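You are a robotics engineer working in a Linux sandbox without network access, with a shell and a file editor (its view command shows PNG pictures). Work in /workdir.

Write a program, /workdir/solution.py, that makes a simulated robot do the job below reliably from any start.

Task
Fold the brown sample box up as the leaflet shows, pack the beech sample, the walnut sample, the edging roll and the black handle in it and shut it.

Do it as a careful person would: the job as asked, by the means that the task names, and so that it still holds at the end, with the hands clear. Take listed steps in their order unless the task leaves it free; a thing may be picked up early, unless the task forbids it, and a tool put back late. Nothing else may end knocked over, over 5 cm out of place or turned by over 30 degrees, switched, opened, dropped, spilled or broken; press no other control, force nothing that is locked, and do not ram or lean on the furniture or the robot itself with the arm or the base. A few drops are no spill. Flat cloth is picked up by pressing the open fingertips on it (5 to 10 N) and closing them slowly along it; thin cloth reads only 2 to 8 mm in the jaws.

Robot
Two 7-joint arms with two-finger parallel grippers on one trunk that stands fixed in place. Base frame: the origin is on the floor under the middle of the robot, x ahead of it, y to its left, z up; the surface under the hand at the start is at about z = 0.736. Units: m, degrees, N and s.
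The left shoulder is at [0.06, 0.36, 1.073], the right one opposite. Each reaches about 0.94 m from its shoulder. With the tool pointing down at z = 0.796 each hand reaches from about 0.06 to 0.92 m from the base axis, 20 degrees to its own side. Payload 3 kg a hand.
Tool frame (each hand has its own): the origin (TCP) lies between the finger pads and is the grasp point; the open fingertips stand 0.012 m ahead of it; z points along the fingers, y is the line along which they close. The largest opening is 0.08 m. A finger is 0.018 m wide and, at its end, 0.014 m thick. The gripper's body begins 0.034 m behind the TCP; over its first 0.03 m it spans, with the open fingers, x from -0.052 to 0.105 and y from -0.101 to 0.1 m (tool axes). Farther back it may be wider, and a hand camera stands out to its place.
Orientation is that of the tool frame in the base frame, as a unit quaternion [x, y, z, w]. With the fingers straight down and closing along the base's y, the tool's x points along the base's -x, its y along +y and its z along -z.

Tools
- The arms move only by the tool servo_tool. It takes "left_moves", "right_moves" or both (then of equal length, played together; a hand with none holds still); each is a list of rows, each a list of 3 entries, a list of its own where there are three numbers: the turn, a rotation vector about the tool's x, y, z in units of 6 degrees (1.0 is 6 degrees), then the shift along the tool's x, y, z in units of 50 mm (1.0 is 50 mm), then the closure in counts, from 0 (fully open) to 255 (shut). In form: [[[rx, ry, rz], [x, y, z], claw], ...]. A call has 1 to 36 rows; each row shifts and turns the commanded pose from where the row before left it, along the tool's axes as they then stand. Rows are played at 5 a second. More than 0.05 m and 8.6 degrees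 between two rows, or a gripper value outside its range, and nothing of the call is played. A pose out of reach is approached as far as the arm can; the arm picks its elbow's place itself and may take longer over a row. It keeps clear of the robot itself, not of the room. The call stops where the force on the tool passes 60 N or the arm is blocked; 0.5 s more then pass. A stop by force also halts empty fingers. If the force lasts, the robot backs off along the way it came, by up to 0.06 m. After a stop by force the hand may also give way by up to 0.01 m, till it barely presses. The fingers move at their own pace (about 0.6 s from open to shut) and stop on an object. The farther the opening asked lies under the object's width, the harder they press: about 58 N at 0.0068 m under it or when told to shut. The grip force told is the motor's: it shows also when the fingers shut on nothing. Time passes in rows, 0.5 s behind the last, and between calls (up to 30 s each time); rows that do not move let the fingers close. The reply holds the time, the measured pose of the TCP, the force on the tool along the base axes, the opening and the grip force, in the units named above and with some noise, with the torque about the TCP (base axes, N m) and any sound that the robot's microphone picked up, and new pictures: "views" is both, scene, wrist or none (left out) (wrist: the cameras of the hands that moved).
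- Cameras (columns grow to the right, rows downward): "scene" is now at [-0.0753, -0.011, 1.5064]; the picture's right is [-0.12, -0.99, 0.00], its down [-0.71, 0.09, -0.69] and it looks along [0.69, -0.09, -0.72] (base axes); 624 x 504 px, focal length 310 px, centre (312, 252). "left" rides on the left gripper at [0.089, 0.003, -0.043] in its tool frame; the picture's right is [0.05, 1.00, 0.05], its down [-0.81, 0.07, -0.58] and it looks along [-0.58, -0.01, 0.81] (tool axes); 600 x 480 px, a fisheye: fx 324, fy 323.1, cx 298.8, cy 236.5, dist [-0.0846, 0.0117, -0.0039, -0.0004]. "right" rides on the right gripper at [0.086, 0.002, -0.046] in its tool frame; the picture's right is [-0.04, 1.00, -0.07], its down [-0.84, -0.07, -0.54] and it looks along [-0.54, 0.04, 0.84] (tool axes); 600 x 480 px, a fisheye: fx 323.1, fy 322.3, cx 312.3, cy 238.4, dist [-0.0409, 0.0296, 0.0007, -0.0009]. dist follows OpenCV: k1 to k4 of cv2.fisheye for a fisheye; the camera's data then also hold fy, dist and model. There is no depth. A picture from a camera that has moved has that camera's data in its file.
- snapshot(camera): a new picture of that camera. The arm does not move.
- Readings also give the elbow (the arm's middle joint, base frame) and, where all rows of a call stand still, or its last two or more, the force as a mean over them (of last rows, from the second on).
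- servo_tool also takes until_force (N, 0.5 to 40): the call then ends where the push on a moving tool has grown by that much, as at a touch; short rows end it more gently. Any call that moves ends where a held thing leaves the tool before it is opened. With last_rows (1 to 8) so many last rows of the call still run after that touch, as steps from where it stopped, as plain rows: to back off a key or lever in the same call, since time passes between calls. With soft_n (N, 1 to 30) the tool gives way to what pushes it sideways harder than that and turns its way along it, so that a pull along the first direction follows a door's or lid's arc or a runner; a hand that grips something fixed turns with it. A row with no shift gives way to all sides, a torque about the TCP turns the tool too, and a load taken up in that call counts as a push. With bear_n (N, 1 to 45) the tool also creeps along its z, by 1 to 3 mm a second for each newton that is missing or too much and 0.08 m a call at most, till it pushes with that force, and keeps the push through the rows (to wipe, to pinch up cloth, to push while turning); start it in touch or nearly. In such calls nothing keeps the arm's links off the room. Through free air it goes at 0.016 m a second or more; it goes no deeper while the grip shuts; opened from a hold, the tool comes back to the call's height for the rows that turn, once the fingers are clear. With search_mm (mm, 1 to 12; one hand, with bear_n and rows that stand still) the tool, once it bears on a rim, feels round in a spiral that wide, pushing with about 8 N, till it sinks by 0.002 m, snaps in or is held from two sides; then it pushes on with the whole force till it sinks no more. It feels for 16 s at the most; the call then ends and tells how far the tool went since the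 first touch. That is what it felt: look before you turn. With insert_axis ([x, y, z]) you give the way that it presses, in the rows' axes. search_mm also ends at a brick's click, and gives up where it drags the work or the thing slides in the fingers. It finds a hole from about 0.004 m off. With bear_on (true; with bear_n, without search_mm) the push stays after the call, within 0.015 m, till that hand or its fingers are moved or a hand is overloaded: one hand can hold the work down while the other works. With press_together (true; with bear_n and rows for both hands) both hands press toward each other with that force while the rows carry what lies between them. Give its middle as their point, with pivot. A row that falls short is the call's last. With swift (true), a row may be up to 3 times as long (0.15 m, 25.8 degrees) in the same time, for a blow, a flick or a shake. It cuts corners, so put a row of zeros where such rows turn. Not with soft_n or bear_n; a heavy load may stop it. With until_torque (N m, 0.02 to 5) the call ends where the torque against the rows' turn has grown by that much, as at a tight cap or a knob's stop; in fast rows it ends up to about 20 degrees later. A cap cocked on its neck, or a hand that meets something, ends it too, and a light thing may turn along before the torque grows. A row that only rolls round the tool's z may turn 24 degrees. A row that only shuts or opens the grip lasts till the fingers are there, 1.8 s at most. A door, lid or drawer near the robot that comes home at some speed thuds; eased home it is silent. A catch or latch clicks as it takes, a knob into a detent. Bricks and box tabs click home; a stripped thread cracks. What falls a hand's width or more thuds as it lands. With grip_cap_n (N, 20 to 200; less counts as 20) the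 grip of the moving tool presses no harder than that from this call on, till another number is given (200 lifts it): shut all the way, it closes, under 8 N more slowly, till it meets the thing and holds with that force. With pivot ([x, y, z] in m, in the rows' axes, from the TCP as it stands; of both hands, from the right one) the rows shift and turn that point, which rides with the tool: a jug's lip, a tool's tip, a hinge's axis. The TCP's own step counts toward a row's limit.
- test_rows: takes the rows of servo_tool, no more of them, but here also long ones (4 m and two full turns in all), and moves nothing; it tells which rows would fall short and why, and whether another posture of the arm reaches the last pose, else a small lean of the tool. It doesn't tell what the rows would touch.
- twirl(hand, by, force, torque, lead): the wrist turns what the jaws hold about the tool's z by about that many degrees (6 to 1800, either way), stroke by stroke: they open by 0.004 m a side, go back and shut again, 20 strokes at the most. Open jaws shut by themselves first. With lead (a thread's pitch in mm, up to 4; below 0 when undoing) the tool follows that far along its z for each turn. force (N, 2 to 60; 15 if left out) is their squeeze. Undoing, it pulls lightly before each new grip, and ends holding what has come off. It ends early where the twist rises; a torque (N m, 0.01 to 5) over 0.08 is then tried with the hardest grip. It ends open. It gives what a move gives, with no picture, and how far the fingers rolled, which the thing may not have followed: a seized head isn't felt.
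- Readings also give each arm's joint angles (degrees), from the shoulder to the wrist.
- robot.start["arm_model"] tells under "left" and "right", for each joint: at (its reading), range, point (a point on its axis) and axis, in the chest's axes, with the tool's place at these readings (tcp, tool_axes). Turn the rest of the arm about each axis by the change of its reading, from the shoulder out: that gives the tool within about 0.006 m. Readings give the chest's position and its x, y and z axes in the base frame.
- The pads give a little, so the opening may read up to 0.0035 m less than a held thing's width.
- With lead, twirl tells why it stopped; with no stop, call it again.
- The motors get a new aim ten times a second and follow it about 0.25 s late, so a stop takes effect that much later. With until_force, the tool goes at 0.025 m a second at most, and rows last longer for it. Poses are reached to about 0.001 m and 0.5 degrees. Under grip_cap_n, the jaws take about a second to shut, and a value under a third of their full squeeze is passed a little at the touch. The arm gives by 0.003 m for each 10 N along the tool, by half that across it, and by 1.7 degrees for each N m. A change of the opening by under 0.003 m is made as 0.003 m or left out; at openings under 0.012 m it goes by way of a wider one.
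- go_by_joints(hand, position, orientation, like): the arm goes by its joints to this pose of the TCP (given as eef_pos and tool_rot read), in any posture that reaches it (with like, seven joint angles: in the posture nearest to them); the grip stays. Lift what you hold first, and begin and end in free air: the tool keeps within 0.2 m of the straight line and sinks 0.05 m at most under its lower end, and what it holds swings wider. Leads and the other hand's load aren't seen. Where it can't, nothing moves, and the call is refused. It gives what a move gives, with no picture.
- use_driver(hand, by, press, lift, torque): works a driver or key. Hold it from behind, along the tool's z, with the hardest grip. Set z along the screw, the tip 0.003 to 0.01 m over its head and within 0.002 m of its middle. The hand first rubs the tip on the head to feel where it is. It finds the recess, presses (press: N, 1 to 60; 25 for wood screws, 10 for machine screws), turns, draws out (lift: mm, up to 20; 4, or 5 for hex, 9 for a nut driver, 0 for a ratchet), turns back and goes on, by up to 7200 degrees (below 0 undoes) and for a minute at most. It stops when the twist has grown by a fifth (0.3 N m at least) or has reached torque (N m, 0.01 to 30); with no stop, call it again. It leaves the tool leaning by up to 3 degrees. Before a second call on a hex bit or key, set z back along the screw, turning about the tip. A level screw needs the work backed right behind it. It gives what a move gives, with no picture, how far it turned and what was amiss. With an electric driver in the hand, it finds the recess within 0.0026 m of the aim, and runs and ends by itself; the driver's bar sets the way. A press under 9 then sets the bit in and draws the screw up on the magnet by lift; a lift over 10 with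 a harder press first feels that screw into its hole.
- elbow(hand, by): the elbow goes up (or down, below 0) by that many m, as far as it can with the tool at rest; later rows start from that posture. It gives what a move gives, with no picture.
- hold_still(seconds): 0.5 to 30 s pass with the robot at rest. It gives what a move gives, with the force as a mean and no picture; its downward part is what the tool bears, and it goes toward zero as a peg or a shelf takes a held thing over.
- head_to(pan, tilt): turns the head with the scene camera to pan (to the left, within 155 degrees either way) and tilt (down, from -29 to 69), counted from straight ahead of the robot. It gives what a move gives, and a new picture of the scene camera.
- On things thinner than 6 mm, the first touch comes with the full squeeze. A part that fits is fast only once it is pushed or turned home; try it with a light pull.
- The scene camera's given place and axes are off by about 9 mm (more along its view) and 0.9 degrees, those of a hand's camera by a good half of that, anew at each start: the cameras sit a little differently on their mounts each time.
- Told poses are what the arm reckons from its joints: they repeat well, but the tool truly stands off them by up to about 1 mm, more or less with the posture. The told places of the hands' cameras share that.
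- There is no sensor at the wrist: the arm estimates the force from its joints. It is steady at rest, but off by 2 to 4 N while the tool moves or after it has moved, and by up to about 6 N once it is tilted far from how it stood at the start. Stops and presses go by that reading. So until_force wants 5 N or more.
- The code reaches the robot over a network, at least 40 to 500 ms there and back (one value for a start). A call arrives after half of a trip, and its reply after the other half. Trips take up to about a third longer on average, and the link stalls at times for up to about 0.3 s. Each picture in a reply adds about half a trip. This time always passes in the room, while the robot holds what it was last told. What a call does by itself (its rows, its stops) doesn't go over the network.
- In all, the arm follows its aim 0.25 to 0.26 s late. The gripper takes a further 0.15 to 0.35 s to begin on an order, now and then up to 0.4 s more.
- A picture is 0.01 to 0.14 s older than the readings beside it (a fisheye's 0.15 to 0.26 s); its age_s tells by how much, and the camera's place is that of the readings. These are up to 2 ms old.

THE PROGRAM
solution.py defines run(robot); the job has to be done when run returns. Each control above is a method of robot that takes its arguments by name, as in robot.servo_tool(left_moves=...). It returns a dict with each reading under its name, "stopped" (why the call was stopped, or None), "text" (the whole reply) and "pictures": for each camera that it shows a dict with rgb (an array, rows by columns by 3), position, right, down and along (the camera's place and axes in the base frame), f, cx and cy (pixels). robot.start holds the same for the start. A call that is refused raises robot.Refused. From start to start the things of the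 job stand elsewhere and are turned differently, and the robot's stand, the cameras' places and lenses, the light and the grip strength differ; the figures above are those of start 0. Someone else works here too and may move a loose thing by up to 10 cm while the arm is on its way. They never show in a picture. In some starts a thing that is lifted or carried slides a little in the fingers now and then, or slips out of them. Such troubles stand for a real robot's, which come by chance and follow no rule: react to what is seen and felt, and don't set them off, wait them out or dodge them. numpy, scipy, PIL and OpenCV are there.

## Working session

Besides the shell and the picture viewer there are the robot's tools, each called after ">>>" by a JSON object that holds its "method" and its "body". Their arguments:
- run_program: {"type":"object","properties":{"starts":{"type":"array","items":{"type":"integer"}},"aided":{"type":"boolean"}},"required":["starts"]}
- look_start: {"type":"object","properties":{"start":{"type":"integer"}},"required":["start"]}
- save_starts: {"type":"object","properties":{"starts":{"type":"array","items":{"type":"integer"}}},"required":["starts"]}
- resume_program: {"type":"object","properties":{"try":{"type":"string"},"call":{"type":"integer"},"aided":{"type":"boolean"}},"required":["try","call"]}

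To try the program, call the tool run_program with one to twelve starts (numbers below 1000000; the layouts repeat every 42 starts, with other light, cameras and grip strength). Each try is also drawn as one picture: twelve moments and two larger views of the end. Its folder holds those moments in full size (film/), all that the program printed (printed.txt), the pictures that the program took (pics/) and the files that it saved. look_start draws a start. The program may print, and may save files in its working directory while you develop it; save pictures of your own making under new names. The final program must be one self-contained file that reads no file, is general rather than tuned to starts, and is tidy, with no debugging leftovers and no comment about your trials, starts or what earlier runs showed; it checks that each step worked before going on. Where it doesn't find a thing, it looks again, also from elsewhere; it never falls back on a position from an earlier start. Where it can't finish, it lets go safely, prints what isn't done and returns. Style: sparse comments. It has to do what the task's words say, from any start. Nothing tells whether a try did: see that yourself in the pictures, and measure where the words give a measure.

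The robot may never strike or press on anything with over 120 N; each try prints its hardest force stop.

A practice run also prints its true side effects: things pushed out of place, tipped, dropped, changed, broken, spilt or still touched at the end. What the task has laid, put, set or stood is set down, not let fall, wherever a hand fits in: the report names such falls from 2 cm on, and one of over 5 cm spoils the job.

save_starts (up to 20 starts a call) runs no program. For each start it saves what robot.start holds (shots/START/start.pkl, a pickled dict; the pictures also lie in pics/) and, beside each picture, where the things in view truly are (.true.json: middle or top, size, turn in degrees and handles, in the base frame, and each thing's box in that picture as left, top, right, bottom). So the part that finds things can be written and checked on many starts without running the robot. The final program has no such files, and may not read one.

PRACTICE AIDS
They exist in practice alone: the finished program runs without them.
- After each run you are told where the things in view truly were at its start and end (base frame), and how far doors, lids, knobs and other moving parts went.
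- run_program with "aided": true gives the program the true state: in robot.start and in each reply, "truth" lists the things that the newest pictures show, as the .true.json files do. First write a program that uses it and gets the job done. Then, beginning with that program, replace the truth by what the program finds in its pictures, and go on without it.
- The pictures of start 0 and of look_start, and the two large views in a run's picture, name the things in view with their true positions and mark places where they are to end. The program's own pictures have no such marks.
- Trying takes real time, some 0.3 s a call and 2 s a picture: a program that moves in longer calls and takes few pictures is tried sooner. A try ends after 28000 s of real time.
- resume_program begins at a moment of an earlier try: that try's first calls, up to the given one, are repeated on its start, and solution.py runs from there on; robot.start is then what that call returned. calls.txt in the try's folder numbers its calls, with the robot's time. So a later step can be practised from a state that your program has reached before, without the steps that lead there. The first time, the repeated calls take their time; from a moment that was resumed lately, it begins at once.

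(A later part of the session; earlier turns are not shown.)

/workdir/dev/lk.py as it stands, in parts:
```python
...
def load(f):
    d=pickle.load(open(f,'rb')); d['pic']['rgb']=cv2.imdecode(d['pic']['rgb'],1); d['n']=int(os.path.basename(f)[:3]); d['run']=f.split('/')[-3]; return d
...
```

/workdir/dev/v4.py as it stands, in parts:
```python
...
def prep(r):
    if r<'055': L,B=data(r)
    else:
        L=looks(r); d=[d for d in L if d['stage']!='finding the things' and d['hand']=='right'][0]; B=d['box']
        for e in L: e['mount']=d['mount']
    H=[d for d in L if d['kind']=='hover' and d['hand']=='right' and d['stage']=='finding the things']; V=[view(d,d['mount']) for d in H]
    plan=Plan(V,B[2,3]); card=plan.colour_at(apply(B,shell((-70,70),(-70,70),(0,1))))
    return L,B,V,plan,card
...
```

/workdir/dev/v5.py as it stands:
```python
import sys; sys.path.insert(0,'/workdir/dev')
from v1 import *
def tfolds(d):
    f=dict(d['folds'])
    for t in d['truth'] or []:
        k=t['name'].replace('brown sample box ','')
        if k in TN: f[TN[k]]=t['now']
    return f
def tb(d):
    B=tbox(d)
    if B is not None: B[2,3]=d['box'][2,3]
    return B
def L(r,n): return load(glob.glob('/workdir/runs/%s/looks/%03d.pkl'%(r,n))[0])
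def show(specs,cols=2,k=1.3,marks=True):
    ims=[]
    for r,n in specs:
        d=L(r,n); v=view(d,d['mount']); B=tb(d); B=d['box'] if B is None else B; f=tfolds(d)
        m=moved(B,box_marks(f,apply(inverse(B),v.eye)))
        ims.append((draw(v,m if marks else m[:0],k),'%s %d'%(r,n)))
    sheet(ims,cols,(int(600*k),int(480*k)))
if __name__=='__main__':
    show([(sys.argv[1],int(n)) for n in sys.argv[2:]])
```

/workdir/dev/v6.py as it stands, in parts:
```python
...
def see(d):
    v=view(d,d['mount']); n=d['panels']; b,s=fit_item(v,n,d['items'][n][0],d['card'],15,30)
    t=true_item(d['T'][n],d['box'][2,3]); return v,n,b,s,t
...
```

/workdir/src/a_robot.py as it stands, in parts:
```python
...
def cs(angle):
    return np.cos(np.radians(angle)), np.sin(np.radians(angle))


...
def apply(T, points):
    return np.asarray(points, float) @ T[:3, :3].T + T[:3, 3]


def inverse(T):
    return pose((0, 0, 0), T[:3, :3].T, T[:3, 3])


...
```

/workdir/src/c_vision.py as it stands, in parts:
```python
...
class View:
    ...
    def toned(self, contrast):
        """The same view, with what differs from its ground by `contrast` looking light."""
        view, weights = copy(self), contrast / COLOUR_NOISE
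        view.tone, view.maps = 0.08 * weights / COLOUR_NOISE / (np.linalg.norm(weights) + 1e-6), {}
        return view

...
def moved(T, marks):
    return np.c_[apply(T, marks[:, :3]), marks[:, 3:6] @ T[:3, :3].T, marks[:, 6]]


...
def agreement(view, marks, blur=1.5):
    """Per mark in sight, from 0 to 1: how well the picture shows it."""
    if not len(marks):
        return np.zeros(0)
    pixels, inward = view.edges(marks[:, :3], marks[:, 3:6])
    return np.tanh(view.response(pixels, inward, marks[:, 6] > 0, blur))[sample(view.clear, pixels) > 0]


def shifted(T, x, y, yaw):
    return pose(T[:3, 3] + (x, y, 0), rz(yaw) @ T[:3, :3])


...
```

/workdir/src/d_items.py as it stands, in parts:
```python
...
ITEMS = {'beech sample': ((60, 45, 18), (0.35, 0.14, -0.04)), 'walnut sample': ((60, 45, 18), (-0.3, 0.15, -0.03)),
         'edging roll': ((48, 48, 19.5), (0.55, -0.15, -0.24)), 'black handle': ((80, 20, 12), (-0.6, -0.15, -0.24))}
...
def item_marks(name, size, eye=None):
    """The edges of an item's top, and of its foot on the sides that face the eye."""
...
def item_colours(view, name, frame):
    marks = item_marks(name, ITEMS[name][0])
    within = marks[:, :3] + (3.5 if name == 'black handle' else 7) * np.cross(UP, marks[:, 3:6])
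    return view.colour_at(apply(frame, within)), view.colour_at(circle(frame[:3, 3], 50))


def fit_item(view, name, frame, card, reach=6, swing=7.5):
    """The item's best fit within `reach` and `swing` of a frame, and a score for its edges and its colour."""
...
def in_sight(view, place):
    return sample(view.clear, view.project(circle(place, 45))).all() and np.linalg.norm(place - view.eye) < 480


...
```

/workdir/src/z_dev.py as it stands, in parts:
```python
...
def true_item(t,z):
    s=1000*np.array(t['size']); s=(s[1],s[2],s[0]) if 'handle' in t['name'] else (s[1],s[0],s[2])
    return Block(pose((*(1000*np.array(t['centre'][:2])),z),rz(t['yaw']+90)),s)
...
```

```bash
cd /workdir; cat src/z_dev.py; cat dev/build dev/v4.py dev/v8.py dev/v11.py dev/ed.py; ls; ls runs 2>/dev/null | tail -15
```

```text
# ---------------------------------------------------------------- development only
import os, pickle, time, glob, traceback, sys
from scipy.spatial import cKDTree
sys.path.insert(0,'/workdir'); sys.path.insert(0,'/workdir/dev')
from lib import true_pose
np.set_printoptions(precision=1,suppress=True,linewidth=200)
LOG=['log.txt']
def log(*a):
    with open(LOG[0],'a') as f: print(*a,file=f)
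TN={'right side':('side',1),'left side':('side',-1),'right front ear':('ear',1,-1),'left front ear':('ear',-1,-1),'right back ear':('ear',1,1),'left back ear':('ear',-1,1),'front wall':'front','wall top':'top','inner wall':'inner','back wall':'back','lid':'lid','right lid wing':('wing',1),'left lid wing':('wing',-1),'lid flap':'flap'}
def short(k): return k if isinstance(k,str) else k[0]+''.join('+' if v>0 else '-' for v in k[1:])
def true_item(t,z):
    s=1000*np.array(t['size']); s=(s[1],s[2],s[0]) if 'handle' in t['name'] else (s[1],s[0],s[2])
    return Block(pose((*(1000*np.array(t['centre'][:2])),z),rz(t['yaw']+90)),s)
def stand_block(x,y,yaw,z): return Block(pose((x,y,z),rz(yaw)@ry(27),(-100,0,0)),(200,420,297))
def true_stand(t,z):
    yaw=t['yaw']+90; c,s=cs(yaw); return stand_block(1000*t['centre'][0]-96*c,1000*t['centre'][1]-96*s,yaw,z)
def arm_balls(h,q):
    T,P,A=h.forward(q); f=A[4]*np.sign(A[4]@(P[4]-P[3])); z=T[:3,2]
    side=A[5]*np.sign(A[5]@np.cross(P[6]-P[5],z))*-h.side
    seg=lambda a,b,r:np.c_[np.linspace(a,b,6),np.full(6,r)]
    G=apply(T,gripper_points(h.jaw))[::3]
    return np.r_[seg(P[3]-A[3]*60,P[3]+A[3]*60,60),seg(P[4]-f*310,P[4]-f*210,60),seg(P[4]-f*200+side*60,P[4]+side*85,35),seg(P[5]-side*10,P[5]+side*70,50),seg(P[6]-z*150,P[6]-z*20,47)]
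NARROW=np.concatenate([shell(*b) for b in BODY[:3]+BRACKET])
def gpts(j): return np.concatenate([NARROW]+[shell(*b) for b in finger_blocks(j)])
class DevRig(Rig):
    def __init__(s,robot):
        super().__init__(robot); s.n=0; s.T={}; s.seen={}; s.old={}; s.worst={}; s.note(robot.start); s.job=None; s.trace=[]
    def note(s,rep):
        for t in rep.get('truth') or []: s.T[t['name']]=t; s.seen[t['name']]=s.n
        if rep.get('truth'): s.trep=rep
    def true_folds(s): return {v:s.T['brown sample box '+k]['now'] for k,v in TN.items() if s.seen.get('brown sample box '+k)==s.n}
    def call(s,tool,**kw):
        s.n+=1; rep=super().call(tool,**kw); s.note(rep)
        for l in rep['text'].split('\n'):
            if 'out of reach' in l and 'short by' in l: log('  !',s.n,l[:10],l[58:170])
            if 'heard' in l: log('  !',s.n,l[:100])
        if rep.get('stopped') and s.n>20: log('  !',s.n,'STOP',rep['stopped'][:70])
        if s.job:
            j=s.job; R=j.box[:3,:3].T; out='%d %s %s t%.0f'%(s.n,[f.name for f in traceback.extract_stack() if f.name not in('call','move','shift','grip','wait','<lambda>')][-1],tool[:5],s.reply['time_s'])
            def ch(k,v,tol):
                if k in s.old and np.max(np.abs(np.array(v)-s.old[k]))<tol: return False
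                s.old[k]=np.array(v); return True
            out+=''.join(' %s=%.0f'%(short(k),v) for k,v in s.true_folds().items() if ch(k,v,1.5))
            if s.seen.get('brown sample box')==s.n:
                t=s.T['brown sample box']; v=[*apply(inverse(j.box),1000*np.array(t['centre'])),wrap(t['yaw']-j.yaw),t['tilt']]
                if ch('box',v,1.5): out+=' box %.0f %.0f %.0f y%.0f t%.0f'%tuple(v)
            for h in (s.left,s.right):
                if ch(h.name+'e',R@h.give,1.2): out+=' %s:e %.1f %.1f %.1f'%(h.name[0],*(R@h.give))
                if ch(h.name+'F',R@h.force,4): out+=' %s:F %.0f %.0f %.0f'%(h.name[0],*(R@h.force))
                if ch(h.name+'g',h.gap,0.4) and abs(h.gap-h.jaw)>1.8: out+=' %s:g%.1f'%(h.name[0],h.gap)
            with open(LOG[0].replace('log','trace'),'a') as f: print(out,file=f)
            a,b=arm_balls(s.left,s.left.joints),arm_balls(s.right,s.right.joints)
            s.low('arms',(np.linalg.norm(a[:,None,:3]-b[None,:,:3],axis=2)-a[:,3:]-b[:,3]).min())
            for h in (s.left,s.right): s.low('elbow',(h.forward(h.joints)[1][3][2]-j.box[2,3])/5); s.low('q5',-abs(h.joints[4]))
        return rep
    def low(s,k,v):
        if v<s.worst.get(k,(1e9,))[0]: s.worst[k]=(round(float(v)),s.n)
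    def move(s,paths,**kw):
        if s.job:
            cur={h:(h.aim,h.jaw) for h in (s.left,s.right)}
            for i in range(max(map(len,paths.values()))):
                new=dict(cur)
                for h,p in paths.items(): w=p[min(i,len(p)-1)]; new[h]=(w[0],cur[h][1] if w[1] is None else w[1])
                n=1+int(max(np.linalg.norm(new[h][0][:3,3]-cur[h][0][:3,3])+2*np.linalg.norm(turn_vector((inverse(new[h][0])@cur[h][0])[:3,:3])) for h in cur)/40)
                for t in np.linspace(0,1,n+1)[1:]:
                    G=[apply(blend(cur[h][0],new[h][0],t),gpts(new[h][1])[::2]) for h in cur]
                    if np.linalg.norm(G[0].mean(0)-G[1].mean(0))<300: s.low('grips',cKDTree(G[0]).query(G[1],distance_upper_bound=40)[0].min().clip(0,99))
                    for g in G:
                        s.low('body',g[:len(NARROW)//2,2].min()-s.job.box[2,3])
                        if s.job.stand: s.low('stand',s.job.stand.distance(g))
                        if s.job.items and 'pack' not in s.job.stage and 'room' not in s.job.stage and 'shut' not in s.job.stage: s.low('items',clearance(g,s.job.items.values()))
                cur=new
        return super().move(paths,**kw)
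RealRig=Rig; Rig=DevRig
class DevJob(Job):
    stage=''; res=[]; panels=()
    def view(s,hand=None):
        v=super().view(hand); rig=s.rig; kind=[f.name for f in traceback.extract_stack() if f.name not in('view','<listcomp>','<lambda>')][-1]
        pic=dict(v.lens,rgb=cv2.imencode('.png',v.lens['rgb'])[1]); os.makedirs('looks',exist_ok=True); s.truth=rig.trep['truth'] if rig.seen and max(rig.seen.values())==rig.n else None
        pickle.dump(dict(kind=kind,stage=s.stage,hand=hand and hand.name,pic=pic,panels=s.panels,card=hand and hand.card_colour,mount=v.mount,poses={h.name:(h.pose,h.gap) for h in (s.left,s.right)},box=s.box,folds=dict(s.folds),items={k:(b.frame,b.size) for k,b in s.items.items()},truth=s.truth,T=rig.T),open('looks/%03d.pkl'%rig.n,'wb'))
        return v
    def box_err(s):
        x=s.truth and true_pose(dict(truth=s.truth))
        if x is None: return np.zeros(3)
        d=inverse(s.on_bench(1000*x[0],1000*x[1],x[2]))@s.box; return np.array([*d[:2,3],heading(d)])
    def look(s,hand,*panels):
        old=s.box; s.panels=panels; r=super().look(hand,*panels); e=s.box_err(); d=inverse(old)@s.box; f=s.rig.true_folds()
        if np.hypot(*d[:2,3])>8 or abs(heading(d))>3: log('  ',s.rig.n,'box moved',d[:2,3],round(heading(d),1))
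        if np.hypot(*e[:2])>3.5 or abs(e[2])>1.3: log('  !',s.rig.n,'look err',e,'%.2f'%s.score)
        if HELP and s.truth:
            s.folds.update({k:f[k] for k in panels if k in f})
            if np.hypot(*e[:2])>4: s.box=s.box@inverse(pose((*e[:2],0),rz(e[2])))
        return r
    def measure_fold(s,v,k,*a):
        r=super().measure_fold(v,k,*a); f=s.rig.true_folds()
        if abs(r-f.get(k,r))>5 or k=='lid' or r<35: s.res+=['%s=%.0f'%(short(k),r)+('/%.0f'%f[k] if k in f else '')]
        return r
    def is_shut(s,h):
        r=super().is_shut(h); log('   clutter %.3f'%s.clutter); return r
    def survey(s):
        r=super().survey(); t=s.rig.T.get('brown sample box')
        s.res=['%.2f'%r]+(['z %.1f'%(s.box[2,3]-1000*t['foot_top_z'][0]),s.box_err()] if t else [])
    def item_err(s,name,tag):
        if name not in s.rig.T: return
        t=true_item(s.rig.T[name],s.box[2,3]); e=inverse(t.frame)@s.items[name].frame; a=0 if 'sample' not in name else wrap(heading(e),0,180)
        if np.hypot(*e[:2,3])>(6 if tag=='see' else 12) or abs(a)>8: log('  !',s.rig.n,tag,name,'err',e[:2,3],round(a))
    def sees_item(s,hand,name):
        s.panels=name; r=super().sees_item(hand,name)
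        if not r: log('  !',s.rig.n,name,'not seen')
        s.item_err(name,'see'); return r
    def search(s,hand,views,names):
        m=super().search(hand,views,names)
        if m: log('  !',s.rig.n,'missing',m)
        for n in names:
            if n not in m: s.item_err(n,'search')
        return m
    def stand_back(s):
        log('  FAILED',s.rig.n,sys.exc_info()[1])
        for c in ('scene','left','right'): s.rig.call('snapshot',camera=c)
        if not RETRY: raise RuntimeError('stop')
        super().stand_back()
HELP=False; RETRY=True
def run(robot,cls=None,until=None):
    job=(cls or DEVJOB)(robot); rig=job.rig; rig.job=job; first=0; t0=time.time(); st=robot.start
    key=lambda r:np.r_[r['left_eef_pos'],r['right_eef_pos'],r['time_s']/1000]
    if st['time_s']>1:
        d,f=min(((pickle.load(open(f,'rb')),f) for f in glob.glob('/workdir/runs/*/ck_*.pkl')),key=lambda x:np.linalg.norm(x[0]['key']-key(st)))
        log('resumed',f); first=d['step']; rig.n=d['n']; rig.T=d['T']; rig.clicks=d['clicks']
        job.__dict__.update(d['job']); job.items={k:Block(*v) for k,v in d['items'].items()}; job.stand=Block(*d['stand'])
        for h in (job.left,job.right): h.aim,h.jaw,h.mount,h.card_colour=d[h.name]
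    for i,(name,step) in enumerate(job.steps()):
        if i<first: continue
        if i>(until or UNTIL): break
        job.stage=name; job.res=[]; rig.worst={}; err=None
        try: err=job.attempt(step)
        except RuntimeError as e: err=e
        except Failed as e: err=e
        except Exception: err=traceback.format_exc()
        lim=dict(arms=25,grips=8,body=10,stand=8,items=6,elbow=50,q5=-130)
        log(i,name[-14:],'c%d t%.0f'%(rig.n+1,rig.reply['time_s']),*job.res,*['%s%s'%(k,v) for k,v in rig.worst.items() if v[0]<lim[k]])
        if err:
            log('FAILED',err)
            for c in ('scene','left','right'): rig.call('snapshot',camera=c)
            break
        rig.wait(0.5)
        if LOG[0]=='log.txt': pickle.dump(dict(key=key(rig.reply),step=i+1,n=rig.n,T=rig.T,clicks=rig.clicks,job={k:v for k,v in job.__dict__.items() if k not in('rig','left','right','hands','items','stand','bench_views')},items={k:(v.frame,v.size) for k,v in job.items.items()},stand=(job.stand.frame,job.stand.size),**{h.name:(h.aim,h.jaw,h.mount,h.card_colour) for h in (job.left,job.right)}),open('ck_%d.pkl'%i,'wb'))
    log('real %.0f'%(time.time()-t0))
DEVJOB=DevJob; UNTIL=99
#!/bin/bash
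# build [extra python line]
cd /workdir; cat src/[a-y]_*.py src/z_dev.py > solution.py; echo "$1" >> solution.py; python3 -c "import ast;ast.parse(open('solution.py').read())"
import sys; sys.path.insert(0,'/workdir/dev')
from v3 import *
from v6 import ierr
import solution as SO
ST=pickle.load(open('/workdir/dev/stands.pkl','rb')); ALL=[]; f0=SO.fit_item
def spy(*a): r=f0(*a); ALL.append(r); return r
SO.fit_item=spy; e0=SO.edges_run_on
def spy3(*a):
    r=e0(*a); ALL[-2:]=[(b,s-max(0,r-.15)) for b,s in ALL[-2:]]; return r
SO.edges_run_on=spy3
def prep(r):
    if r<'055': L,B=data(r)
    else:
        L=looks(r); d=[d for d in L if d['stage']!='finding the things' and d['hand']=='right'][0]; B=d['box']
        for e in L: e['mount']=d['mount']
    H=[d for d in L if d['kind']=='hover' and d['hand']=='right' and d['stage']=='finding the things']; V=[view(d,d['mount']) for d in H]
    plan=Plan(V,B[2,3]); card=plan.colour_at(apply(B,shell((-70,70),(-70,70),(0,1))))
    return L,B,V,plan,card
if __name__=='__main__':
  for r in sorted(map(os.path.basename,glob.glob('/workdir/runs/'+sys.argv[1]))):
    if r=='054_start18' or r=='053_start18': continue
    t0=time.time(); L,B,V,plan,card=prep(r); T=[d for d in L if d['stage']=='finding the things'][-1]['T']
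    st=stand_block(*ST[int(r[9:])%42],B[2,3]); out=r[9:]
    for n in ITEMS:
        ALL.clear(); t=true_item(T[n],B[2,3]); b,s=search_item(V,plan,n,card,lambda p:st.distance([p+8*UP])>4)
        wrong=max([(sc,bb.place[:2].round()) for bb,sc in ALL if np.linalg.norm(bb.place-t.place)>25]+[(0,'')],key=lambda x:x[0])
        out+=' | %s %.2f/%.2f %.0f'%(n[:2],s,wrong[0],np.hypot(*ierr(b,t,n)[:2]) if b else -1)+(str(wrong[1]) if wrong[0]>s-.15 else '')
    print(out,'%.0fs'%(time.time()-t0))
import sys; sys.path.insert(0,'/workdir/dev')
from v6 import *
rng=np.random.default_rng(0); R={}; N={}; t0=time.time(); k=0
for r in sorted(glob.glob('/workdir/runs/'+sys.argv[1])):
    for d in looks(os.path.basename(r)):
        if d['kind']!='sees_item': continue
        v,n,b,s,t=see(d); k+=1; e=ierr(b,t,n); tag=d['run'][1:3]+'_'+d['run'][9:]+':%d'%d['n']
        there=np.linalg.norm(d['items'][n][0][:2,3]-t.place[:2])<22
        (R if there else N).setdefault(n,[]).append((s,np.hypot(*e[:2]),tag))
        if there and k%2:
            a=rng.uniform(0,360); F=shifted(t.frame,*(rng.uniform(35,70)*np.array(cs(a))),0); b,s=fit_item(v,n,F,d['card'],15,30)
            if np.linalg.norm(b.place-t.place)>10: N.setdefault(n,[]).append((s,0,tag))
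for n in R:
    print(n,len(R[n]),'low',['%.2f %s'%(x[0],x[2]) for x in sorted(R[n])[:3]],'med %.2f'%np.median([x[0] for x in R[n]]),'err',['%.1f %s'%x[1:] for x in sorted(R[n],key=lambda x:-x[1])[:2]],'neg',['%.2f %s'%(x[0],x[2]) for x in sorted(N.get(n,[]))[::-1][:3]])
print((time.time()-t0)/k)
import sys; sys.path.insert(0,'/workdir/dev')
from v6 import *
rng=np.random.default_rng(0); R=[]
def feat(v,n,b,card):
    m=moved(b.frame,item_marks(n,b.size,apply(inverse(b.frame),v.eye))); own,g=item_colours(v,n,b.frame)
    sc=lambda w,bl:(lambda s:s.sum()/max(len(s),.75*len(m)))(agreement(w,m,bl))
    return [sc(v.contours,2.0),sc(v.toned(own-g),1.8),sc(v.toned((card+ITEMS[n][1]-g)*(0,1,1)),1.8),edges_run_on(v,n,b),*(own-card),*(g-card)]
for r in sorted(glob.glob('/workdir/runs/05[5-9]*')):
    for f in sorted(glob.glob(r+'/looks/*.pkl')):
        if pickle.load(open(f,'rb'))['kind']!='sees_item': continue
        d=load(f)
        if d['run']=='057_start56' and d['n']>150: continue
        v,n,b,s,t=see(d); tag=d['run'][1:3]+'_'+d['run'][9:]+':%d'%d['n']
        R.append((n,np.linalg.norm((b.place-t.place)[:2])<7,tag,feat(v,n,b,d['card'])))
        if 'handle' in n:
            a=rng.uniform(0,360); F=shifted(t.frame,*(rng.uniform(30,70)*np.array(cs(a))),0); b,s=fit_item(v,n,F,d['card'],15,30)
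            if np.linalg.norm(b.place-t.place)>12: R.append((n,False,tag,feat(v,n,b,d['card'])))
pickle.dump(R,open('/tmp/feat.pkl','wb'))
np.set_printoptions(precision=2)
for n in ITEMS:
    A=np.array([x[3] for x in R if x[0]==n and x[1]]); oncard=np.linalg.norm(A[:,8:],axis=1)<.04
    A=np.c_[A[:,:7],A[:,4]-A[:,7]-np.where(oncard,.1,.3),A[:,4]-.5*A[:,7]]
    print(n,len(A)); print(np.percentile(A,(0,5,50,95,100),axis=0))
A=np.array([x[3] for x in R if x[0]==n and not x[1]]); print(np.percentile(A[:,:4],(50,90,97,100),axis=0))
def sub(f,a,b,n=1):
    f='/workdir/src/'+f+'.py' if '/' not in f else f
    s=open(f).read(); assert s.count(a)>=1,(f,a); open(f,'w').write(s.replace(a,b) if n==0 else s.replace(a,b,n))
def between(f,a,b,new):
    f='/workdir/src/'+f+'.py' if '/' not in f else f
    s=open(f).read(); i=s.index(a); j=s.index(b,i+1) if b else len(s); open(f,'w').write(s[:i]+new+s[j:])
__pycache__
dev
lib.py
pics
runs
shots
solution.py
src
start0
steps.py
056_start18
056_start26
056_start3
056_start33
056_start40
057_start43
057_start46
057_start47
057_start50
057_start52
057_start56
057_start59
057_start65
057_start66
057_start67
```

```bash
cd /workdir; sed -n 315,340p src/f_job.py; cat dev/v3.py dev/v6.py dev/lk.py; cat dev/p; nproc; df -h . | tail -1
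```

```text
            return pose(edge, turn(angle * self.box[:3, 0]), edge) @ waypoint[0], waypoint[1]

        def under(angle, back, lid, along):
            return tipped(angle, self.behind_lid(back, lid, 58 + angle, along))

        self.rig.move({right: [tipped(angle, (holding, None)) for angle in range(4, 29, 4)],
                       left: [self.at((0, 330, 120), rx(-58) @ down(180), 0)]})
        left.move(under(28, -14, 0, 170), under(28, -14, 0, 140), under(28, -3, 0, 138), step=15)
        shares = np.linspace(0, 1, 9)[1:]
        self.rig.move({right: [tipped(28 - 28 * u, (holding, None)) for u in shares],
                       left: [under(28 - 28 * u, 43 * u - 3, 8 * u, 138 - 18 * u) for u in shares]}, step=5)
        right.shift(-3 * UP)
        left.move(*[self.behind_lid(back, 8, 58, np.interp(back, (40, 85), (120, 85))) for back in range(45, 91, 5)])
        self.rig.wait(DWELL)
        left.move(*map(self.lid_swing, range(90, 24, -5)))
        left.move(self.at((0, 340, 120), rx(-45) @ down(180)), self.at((0, 380, 130), down(180)))
        self.let_go(right, 130)
        self.folds['back'] = 42
        right.move(self.at((0, 10, 130), down(270), 80))
        self.look(right, 'back')
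        self.require(self.folds['back'] > 28, 'the back wall does not stay up')

    # Packing

    def obstacles(self, name):
        blocks = [self.stand] + [item for other, item in self.items.items() if other != name]
import sys; sys.path.insert(0,'/workdir/dev')
from v1 import *
RUNS=[os.path.basename(r) for r in sorted(glob.glob('/workdir/runs/05[34]_*')) if 'start18' not in r]
def data(r):
    f='/tmp/data_%s.pkl'%r; L=looks(r)
    if not os.path.exists(f):
        H=[d for d in L if d['stage']=='finding the things' and d['kind'] in('hover','look')]
        B=[d for d in L if d['kind']=='find_item'][0]['box']
        V={h:[v for v in [view(d) for d in H if d['hand']==h] if len(agreement(v,moved(B,FLAT_MARKS)))>70] for h in ('left','right')}
        B,c=calibrate(V,B); print(r,[len(v) for v in V.values()],err(B,H[0]),'%.2f'%c)
        pickle.dump((B,{h:V[h][0].mount for h in V}),open(f,'wb'))
    B,M=pickle.load(open(f,'rb'))
    for d in L: d['mount']=M.get(d['hand'],np.eye(4))
    return L,B
if __name__=='__main__':
    ims=[]
    X,Y=np.meshgrid(np.arange(980,400,-1.8),np.arange(170,-530,-1.8),indexing='ij')
    for r in RUNS:
        L,B=data(r); acc=0; w=1e-20
        for d in L:
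            if d['kind']=='hover' and d['hand']=='right':
                v=view(d,d['mount']); P=np.dstack([X,Y,X*0+B[2,3]+17]); p=v.project(P); k=(sample(v.clear,p)/np.linalg.norm(P-v.frame[:3,3],axis=2)**4)[...,None]
                acc=acc+sample(v.colour,p)*k; w=w+k
        im=np.exp(acc/w)-12; ims.append((np.clip(im*120/np.median(im),0,255).astype(np.uint8),r))
    sheet(ims[:12],4,X.shape[::-1])
import sys; sys.path.insert(0,'/workdir/dev')
from v5 import *
def ierr(b,t,n):
    e=inverse(t.frame)@b.frame; return np.array([*e[:2,3],0 if 'roll' in n else wrap(heading(e),0,180),b.size[0]-t.size[0]])
def see(d):
    v=view(d,d['mount']); n=d['panels']; b,s=fit_item(v,n,d['items'][n][0],d['card'],15,30)
    t=true_item(d['T'][n],d['box'][2,3]); return v,n,b,s,t
if __name__=='__main__':
    ims=[]
    for a in sys.argv[1:]:
        r,k=a.split(':'); d=L('0'+r.replace('_','_start'),int(k)); v,n,b,s,t=see(d)
        m=moved(b.frame,item_marks(n,b.size,apply(inverse(b.frame),v.eye)))
        im=draw(v,m,2); c=((np.array([599,479])-v.project(b.place))*2).astype(int).clip(195,(1200-195,960-195))
        ims.append((im[c[1]-195:c[1]+195,c[0]-195:c[0]+195],'%s %.2f %s'%(a,s,ierr(b,t,n).round())))
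        print(a,d['T'][n]['size'],d['T'][n].get('tilt'),np.round(np.array(item_colours(v,n,b.frame))-d['card'],2).tolist())
    sheet(ims,4,(390,390))
import sys,glob,pickle,cv2,numpy as np,os
def load(f):
    d=pickle.load(open(f,'rb')); d['pic']['rgb']=cv2.imdecode(d['pic']['rgb'],1); d['n']=int(os.path.basename(f)[:3]); d['run']=f.split('/')[-3]; return d
def looks(run): return [load(f) for f in sorted(glob.glob(f'/workdir/runs/{run}/looks/*.pkl'))]
def sheet(ims,cols,size,name='/workdir/dev/a.png'):
    w,h=size; W=np.zeros((-(-len(ims)//cols)*h,cols*w,3),np.uint8)
    for i,(im,t) in enumerate(ims):
        im=cv2.resize(np.ascontiguousarray(im),size,interpolation=cv2.INTER_AREA if im.shape[1]>w else cv2.INTER_CUBIC); cv2.putText(im,t,(3,12),0,0.42,(255,255,0)); W[i//cols*h:i//cols*h+h,i%cols*w:i%cols*w+w]=im
    cv2.imwrite(name,W[...,::-1])
if __name__=='__main__':
    L=looks(sys.argv[1]); a,b=int(sys.argv[2]),int(sys.argv[3]); c=int(sys.argv[4])
    sheet([(d['pic']['rgb'][::-1,::-1] if d['hand'] else d['pic']['rgb'],'%d %s %s'%(d['n'],d['hand'],d['kind'])) for d in L if a<=d['n']<=b],c,(1560//c,1248//c))
#!/usr/bin/env python3
import sys,glob,re,os
for r in sorted(glob.glob('/workdir/runs/*'),key=lambda r:[int(x) for x in re.findall(r'\d+',r)])[-int((sys.argv+[1])[1]):]:
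    f=r+'/log.txt' if os.path.exists(r+'/log.txt') else r+'/printed.txt'; out='== '+os.path.basename(r)+': '
    for l in open(f):
        m=re.match(r'(\d+) .* (c\d+) t\d+(.*)',l)
        out+=('[%s %s%s] '%m.groups() if m else '\n'+l.rstrip()+' ')
    print(out)
2
/dev/vda        252G  3.7G   78G   5% /
```

```bash
cd /workdir; python3 - <<'E'
import pickle,glob
for f in sorted(glob.glob('runs/057_start56/looks/*.pkl'))[:45]:
    d=pickle.load(open(f,'rb')); print(f[-7:-4],d['kind'][:4],d['hand'] and d['hand'][0],d['panels'] if d['kind']=='sees_item' else '',end=' | ')
E
head -c 1200 runs/057_start56/log.txt; cat dev/v1.py | head -30
```

```text
004 find None  | 008 hove l  | 011 hove l  | 015 hove l  | 025 hove r  | 029 hove r  | 032 hove r  | 036 hove r  | 039 hove r  | 042 hove r  | 048 sees r beech sample | 051 sees r beech sample | 063 sees r beech sample | 069 sees r edging roll | 072 sees r edging roll | 084 sees r edging roll | 090 sees l black handle | 093 sees l black handle | 099 sees l black handle | 104 hove r  | 107 hove r  | 110 hove r  | 113 hove r  | 117 sees l black handle | 122 hove r  | 126 hove r  | 129 hove r  | 133 hove r  | 137 sees l black handle | 140 sees l black handle | 146 sees l black handle | 149 sees l black handle | 155 sees l black handle | 158 sees l black handle | 169 hove r  | 171 look r  | 176 sees l black handle | 179 sees l black handle | 185 sees l black handle | 190 hove r  | 193 hove r  | 196 hove r  | 199 hove r  | 204 sees l black handle | 207 sees l black handle | 0 ing the things c44 t76 0.91 z 1.1 [ 0.2 -0.4 -0. ]
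  ! 93 black handle not seen
  ! 99 black handle not seen
  ! 117 black handle not seen
  ! 140 black handle not seen
  ! 149 black handle not seen
  ! 158 black handle not seen
  FAILED 159 the black handle could not be taken
  ! 179 black handle not seen
  ! 185 black handle not seen
  ! 207 black handle not seen
  ! 216 black handle not seen
  ! 225 black handle not seen
  ! 234 black handle not seen
  FAILED 235 the black handle could not be taken
  ! 252 black handle not seen
  ! 271 black handle not seen
  ! 293 black handle not seen
  ! 302 black handle not seen
  ! 311 black handle not seen
  ! 320 black handle not seen
  FAILED 321 the black handle could not be taken
  ! 342 black handle not seen
  ! 351 black handle not seen
  ! 360 black handle not seen
  ! 369 black handle not seen
  ! 375 black handle not seen
  ! 396 black handle not seen
  FAILED 397 the black handle could not be taken
1 making room c406 t624
FAILED the black handle could not be taken
real 480
import sys,time; sys.path.insert(0,'/workdir/dev'); sys.path.insert(0,'/workdir')
from lk import *
from solution import *
FLAT=dict.fromkeys(PANELS,0.0)
def hidden(d):
    out=[]
    for h,(T,g) in d['poses'].items():
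        for b in finger_blocks(g)+(BODY+BRACKET)*(h!=d['hand']): out.append(apply(T,shell(*(np.array(b)+(-4,4)),spacing=30)))
    return out
def view(d,mount=np.eye(4)): return View(d['pic'],mount,hidden(d))
def tbox(d):
    x=true_pose(d)
    return None if x is None else pose((1000*x[0],1000*x[1],0),rz(x[2]))
def err(T,d):
    t=tbox(d)
    if t is None: return np.full(3,np.nan)
    e=inverse(t)@T; return np.array([*e[:2,3],heading(e)])
def draw(v,marks,k=1):
    im=cv2.resize(v.lens['rgb'],None,fx=k,fy=k,interpolation=cv2.INTER_CUBIC); im=np.clip(im*(110/np.mean(im)),0,255).astype(np.uint8)
    im[cv2.resize(v.clear,None,fx=k,fy=k)==0]//=2
    for p,m in zip(v.project(marks[:,:3]),marks): cv2.circle(im,tuple(np.round(((p+.5)*k-.5)*4).astype(int).tolist()),5,(0,255,255) if m[6] else (0,255,0),-1,cv2.LINE_AA,2)
    return im[::-1,::-1] if 'dist' in v.lens else im
def calib(L,verbose=True):
    z=[d for d in L if d['kind']=='survey'][0]['box'][2,3]; t0=time.time()
    sc=view(L[0]); fm=box_marks(FLAT,1000*UP)
    B,s=locate(sc,fm,pose((600,120,736)),300,15,np.arange(0,360,6),3.0)
    S,ss=locate(sc,STAND_MARKS,pose((850,150,736)),300,12,np.arange(-12,13,4),2.0)
    V={h:[view(d) for d in L if d['hand']==h and d['kind'] in ('blank','survey')] for h in ('left','right')}
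    B0=B.copy(); B[2,3]=z; t1=time.time(); B,c=calibrate(V,B)
    if verbose: print(L[0]['run'],'scene',err(B0,L[0]),'%.2f'%s,'stand',S[:2,3],'%.1f %.2f'%(heading(S),ss),'cal',err(B,L[1]),'%.2f'%c,'t %.1f %.1f'%(t1-t0,time.time()-t1),*[np.r_[V[h][0].mount[:3,3],turn_vector(V[h][0].mount[:3,:3])] for h in V])
```

```bash
cd /workdir; python3 dev/v6.py 57_56:90 57_56:93 57_56:99 57_56:140
```

```text
57_56:90 [0.012, 0.077, 0.019] 90 [[-1.090000033378601, -0.10999999940395355, -0.25], [-0.8899999856948853, 0.029999999329447746, -0.23999999463558197]]
57_56:93 [0.012, 0.077, 0.019] 90 [[-0.9800000190734863, -0.05000000074505806, -0.20000000298023224], [-0.9900000095367432, 0.019999999552965164, -0.25]]
57_56:99 [0.012, 0.077, 0.019] 90 [[-1.190000057220459, -0.10999999940395355, -0.23999999463558197], [-0.9800000190734863, 0.029999999329447746, -0.25]]
57_56:140 [0.012, 0.077, 0.019] 90 [[-1.0099999904632568, -0.05999999865889549, -0.1899999976158142], [-1.0099999904632568, 0.029999999329447746, -0.23999999463558197]]
```

View /workdir/dev/a.png

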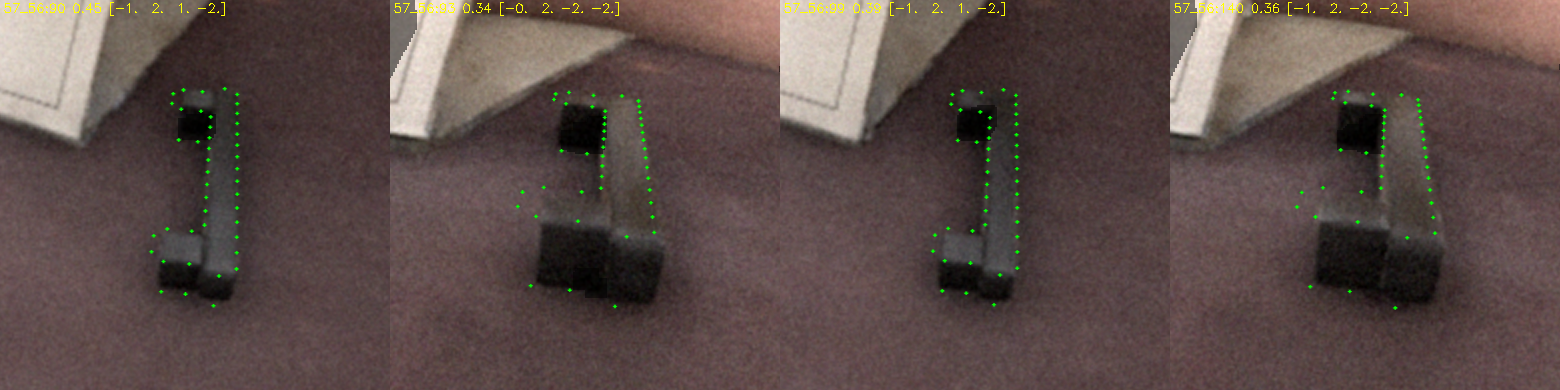

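```bash
cd /workdir; cat > dev/v12.py <<'E'
import sys; sys.path.insert(0,'/workdir/dev')
from v6 import *
rng=np.random.default_rng(0); R=[]
def feat(v,n,b,card):
    m=moved(b.frame,item_marks(n,b.size,apply(inverse(b.frame),v.eye))); own,g=item_colours(v,n,b.frame)
    sc=lambda w,bl:(lambda s:s.sum()/max(len(s),.75*len(m)))(agreement(w,m,bl))
    return [sc(v.contours,2.0),sc(v.toned(own-g),1.8),sc(v.toned((card+ITEMS[n][1]-g)*(0,1,1)),1.8)]
for r in sorted(glob.glob('/workdir/runs/05[5-9]*')):
    for f in sorted(glob.glob(r+'/looks/*.pkl')):
        if pickle.load(open(f,'rb'))['kind']!='sees_item': continue
        d=load(f)
        if d['run']=='057_start56' and d['n']>150: continue
        v,n,b,s,t=see(d); tag=d['run'][1:3]+'_'+d['run'][9:]+':%d'%d['n']
        R.append((n,np.linalg.norm((b.place-t.place)[:2])<7,tag,s,np.linalg.norm(b.place-d['items'][n][0][:3,3]),feat(v,n,b,d['card'])))
        for k in range(2 if 'handle' in n else 1):
            a=rng.uniform(0,360); F=shifted(t.frame,*(rng.uniform(25,100)*np.array(cs(a))),rng.uniform(-20,20)); b,s=fit_item(v,n,F,d['card'],15,30)
            if np.linalg.norm(b.place-t.place)>12: R.append((n,False,tag,s,np.linalg.norm(b.place-F[:3,3]),feat(v,n,b,d['card'])))
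pickle.dump(R,open('/tmp/feat2.pkl','wb'))
E
time python3 dev/v12.py; python3 - <<'E'
import pickle,numpy as np
R=pickle.load(open('/tmp/feat2.pkl','rb'))
for n in sorted({x[0] for x in R}):
    P=[x for x in R if x[0]==n and x[1]]; N=[x for x in R if x[0]==n and not x[1]]
    m=lambda x:x[3]-min(.42,.22+.018*x[4])
    print(n,len(P),len(N)); print('  pos',['%.2f/%.0f %s'%(x[3],x[4],x[2]) for x in sorted(P,key=m)[:5]])
    print('  neg',['%.2f/%.0f'%(x[3],x[4]) for x in sorted(N,key=m)[::-1][:12]])
E
```

```text
beech sample 101 102
  pos ['0.61/1 55_2:468', '0.73/1 55_15:428', '0.76/2 57_52:50', '0.73/1 56_40:409', '0.73/0 57_66:460']
  neg ['0.52/20', '0.41/22', '0.36/18', '0.34/22', '0.30/15', '0.30/20', '0.27/18', '0.26/24', '0.25/22', '0.23/21', '0.22/21', '0.13/12']
black handle 88 167
  pos ['0.30/1 57_56:149', '0.34/1 57_56:93', '0.46/7 57_50:103', '0.36/0 57_56:140', '0.56/14 55_2:534']
  neg ['0.47/23', '0.44/20', '0.42/18', '0.38/19', '0.38/20', '0.37/25', '0.36/17', '0.36/25', '0.35/21', '0.35/17', '0.28/22', '0.28/14']
edging roll 87 91
  pos ['0.78/2 55_2:515', '0.77/1 57_65:608', '0.84/4 55_2:512', '0.79/1 55_21:70', '0.78/0 55_15:48']
  neg ['0.24/19', '0.17/18', '-0.09/25', '-0.30/9', '-0.29/21', '-0.36/13', '-0.40/25', '-0.40/21', '-0.41/22', '-0.42/17', '-0.46/22', '-0.47/18']
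walnut sample 89 84
  pos ['0.80/10 55_21:62', '0.82/15 57_66:82', '0.66/1 55_2:492', '0.65/0 56_40:431', '0.70/3 55_9:129']
  neg ['0.51/22', '0.34/10', '0.31/18', '0.29/22', '0.16/4', '0.26/19', '0.22/9', '0.26/19', '0.24/20', '0.21/15', '0.20/21', '0.17/11']
real	1m18.586s
user	1m18.280s
sys	0m0.397s
```

```bash
cd /workdir; cat > dev/v13.py <<'E'
import sys; sys.path.insert(0,'/workdir/dev')
from v4 import *
R={n:[] for n in ITEMS}
for r in sorted(map(os.path.basename,glob.glob('/workdir/runs/05[3-7]*'))):
    if r in('054_start18','053_start18'): continue
    L,B,V,plan,card=prep(r); T=[d for d in L if d['stage']=='finding the things'][-1]['T']
    for n in ITEMS:
        t=true_item(T[n],B[2,3])
        for v in sorted((v for v in V if in_sight(v,t.place)),key=lambda v:np.linalg.norm(v.eye-t.place))[:2]:
            b,s=f0(v,n,t.frame,card); own,g=item_colours(v,n,b.frame); R[n].append([own[0],*(own-card),*(g-card),s,int(r[9:])])
pickle.dump(R,open('/tmp/col.pkl','wb'))
import matplotlib; matplotlib.use('Agg')
E
python3 dev/v13.py 2>&1 | tail -1; python3 - <<'E'
import pickle,numpy as np
R=pickle.load(open('/tmp/col.pkl','rb')); np.set_printoptions(precision=2,suppress=True,linewidth=150)
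A=np.array(R['beech sample']); A[:,0]=np.exp(A[:,0])-12; print(A[np.argsort(-A[:,0])][:14]); 
for n in R:
    A=np.array(R[n]); A[:,1]-=A[:,4]+.3; print(n); print(np.percentile(A[:,[1,2,3,7]],(0,5,50,95,100),axis=0).T)
E
```

```text
ModuleNotFoundError: No module named 'matplotlib'
[[230.52   0.88  -0.08  -0.12   0.26  -0.01  -0.23   0.6    2.  ]
 [227.78   0.23   0.05  -0.09  -0.47   0.07  -0.2    0.84  26.  ]
 [227.75   0.84  -0.06  -0.11   0.21  -0.02  -0.22   0.58   2.  ]
 [224.16   0.22   0.08  -0.09  -0.54   0.07  -0.2    0.87  26.  ]
 [220.59   0.81   0.    -0.12   0.15  -0.    -0.22   0.75   2.  ]
 [217.4    0.54  -0.11  -0.07  -0.16   0.03  -0.21   0.57  65.  ]
 [217.34   0.54  -0.1   -0.07  -0.16   0.02  -0.21   0.57  65.  ]
 [216.19   0.82   0.03  -0.11   0.16  -0.01  -0.22   0.75   2.  ]
 [207.11   0.21   0.11  -0.07  -0.45   0.06  -0.16   0.88  46.  ]
 [205.29   0.33   0.03  -0.01  -0.22  -0.05  -0.02   0.81  23.  ]
 [204.96   0.39   0.12  -0.11  -0.35   0.02  -0.23   0.91  56.  ]
 [203.34   0.38   0.11  -0.11  -0.34   0.02  -0.23   0.85  56.  ]
 [203.34   0.33   0.03  -0.02  -0.25  -0.05  -0.02   0.85  23.  ]
 [197.94   0.17   0.06  -0.1   -0.52   0.06  -0.16   0.81  46.  ]]
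beech sample
[[ 0.25  0.27  0.39  0.56  0.62]
 [-0.11 -0.03  0.16  0.21  0.25]
 [-0.16 -0.12 -0.05  0.02  0.04]
 [ 0.57  0.66  0.83  0.89  0.91]]
walnut sample
[[-0.35 -0.32 -0.2   0.    0.1 ]
 [-0.    0.05  0.14  0.19  0.21]
 [-0.16 -0.14 -0.05  0.07  0.09]
 [ 0.5   0.58  0.78  0.86  0.88]]
edging roll
[[ 0.34  0.45  0.56  0.7   0.76]
 [-0.28 -0.19 -0.15 -0.12 -0.12]
 [-0.32 -0.29 -0.25 -0.19 -0.12]
 [ 0.69  0.84  0.9   0.92  0.93]]
black handle
[[-0.93 -0.84 -0.58  0.05  0.36]
 [-0.22 -0.2  -0.15 -0.1  -0.09]
 [-0.36 -0.32 -0.25 -0.21 -0.2 ]
 [ 0.48  0.52  0.63  0.73  0.78]]
```

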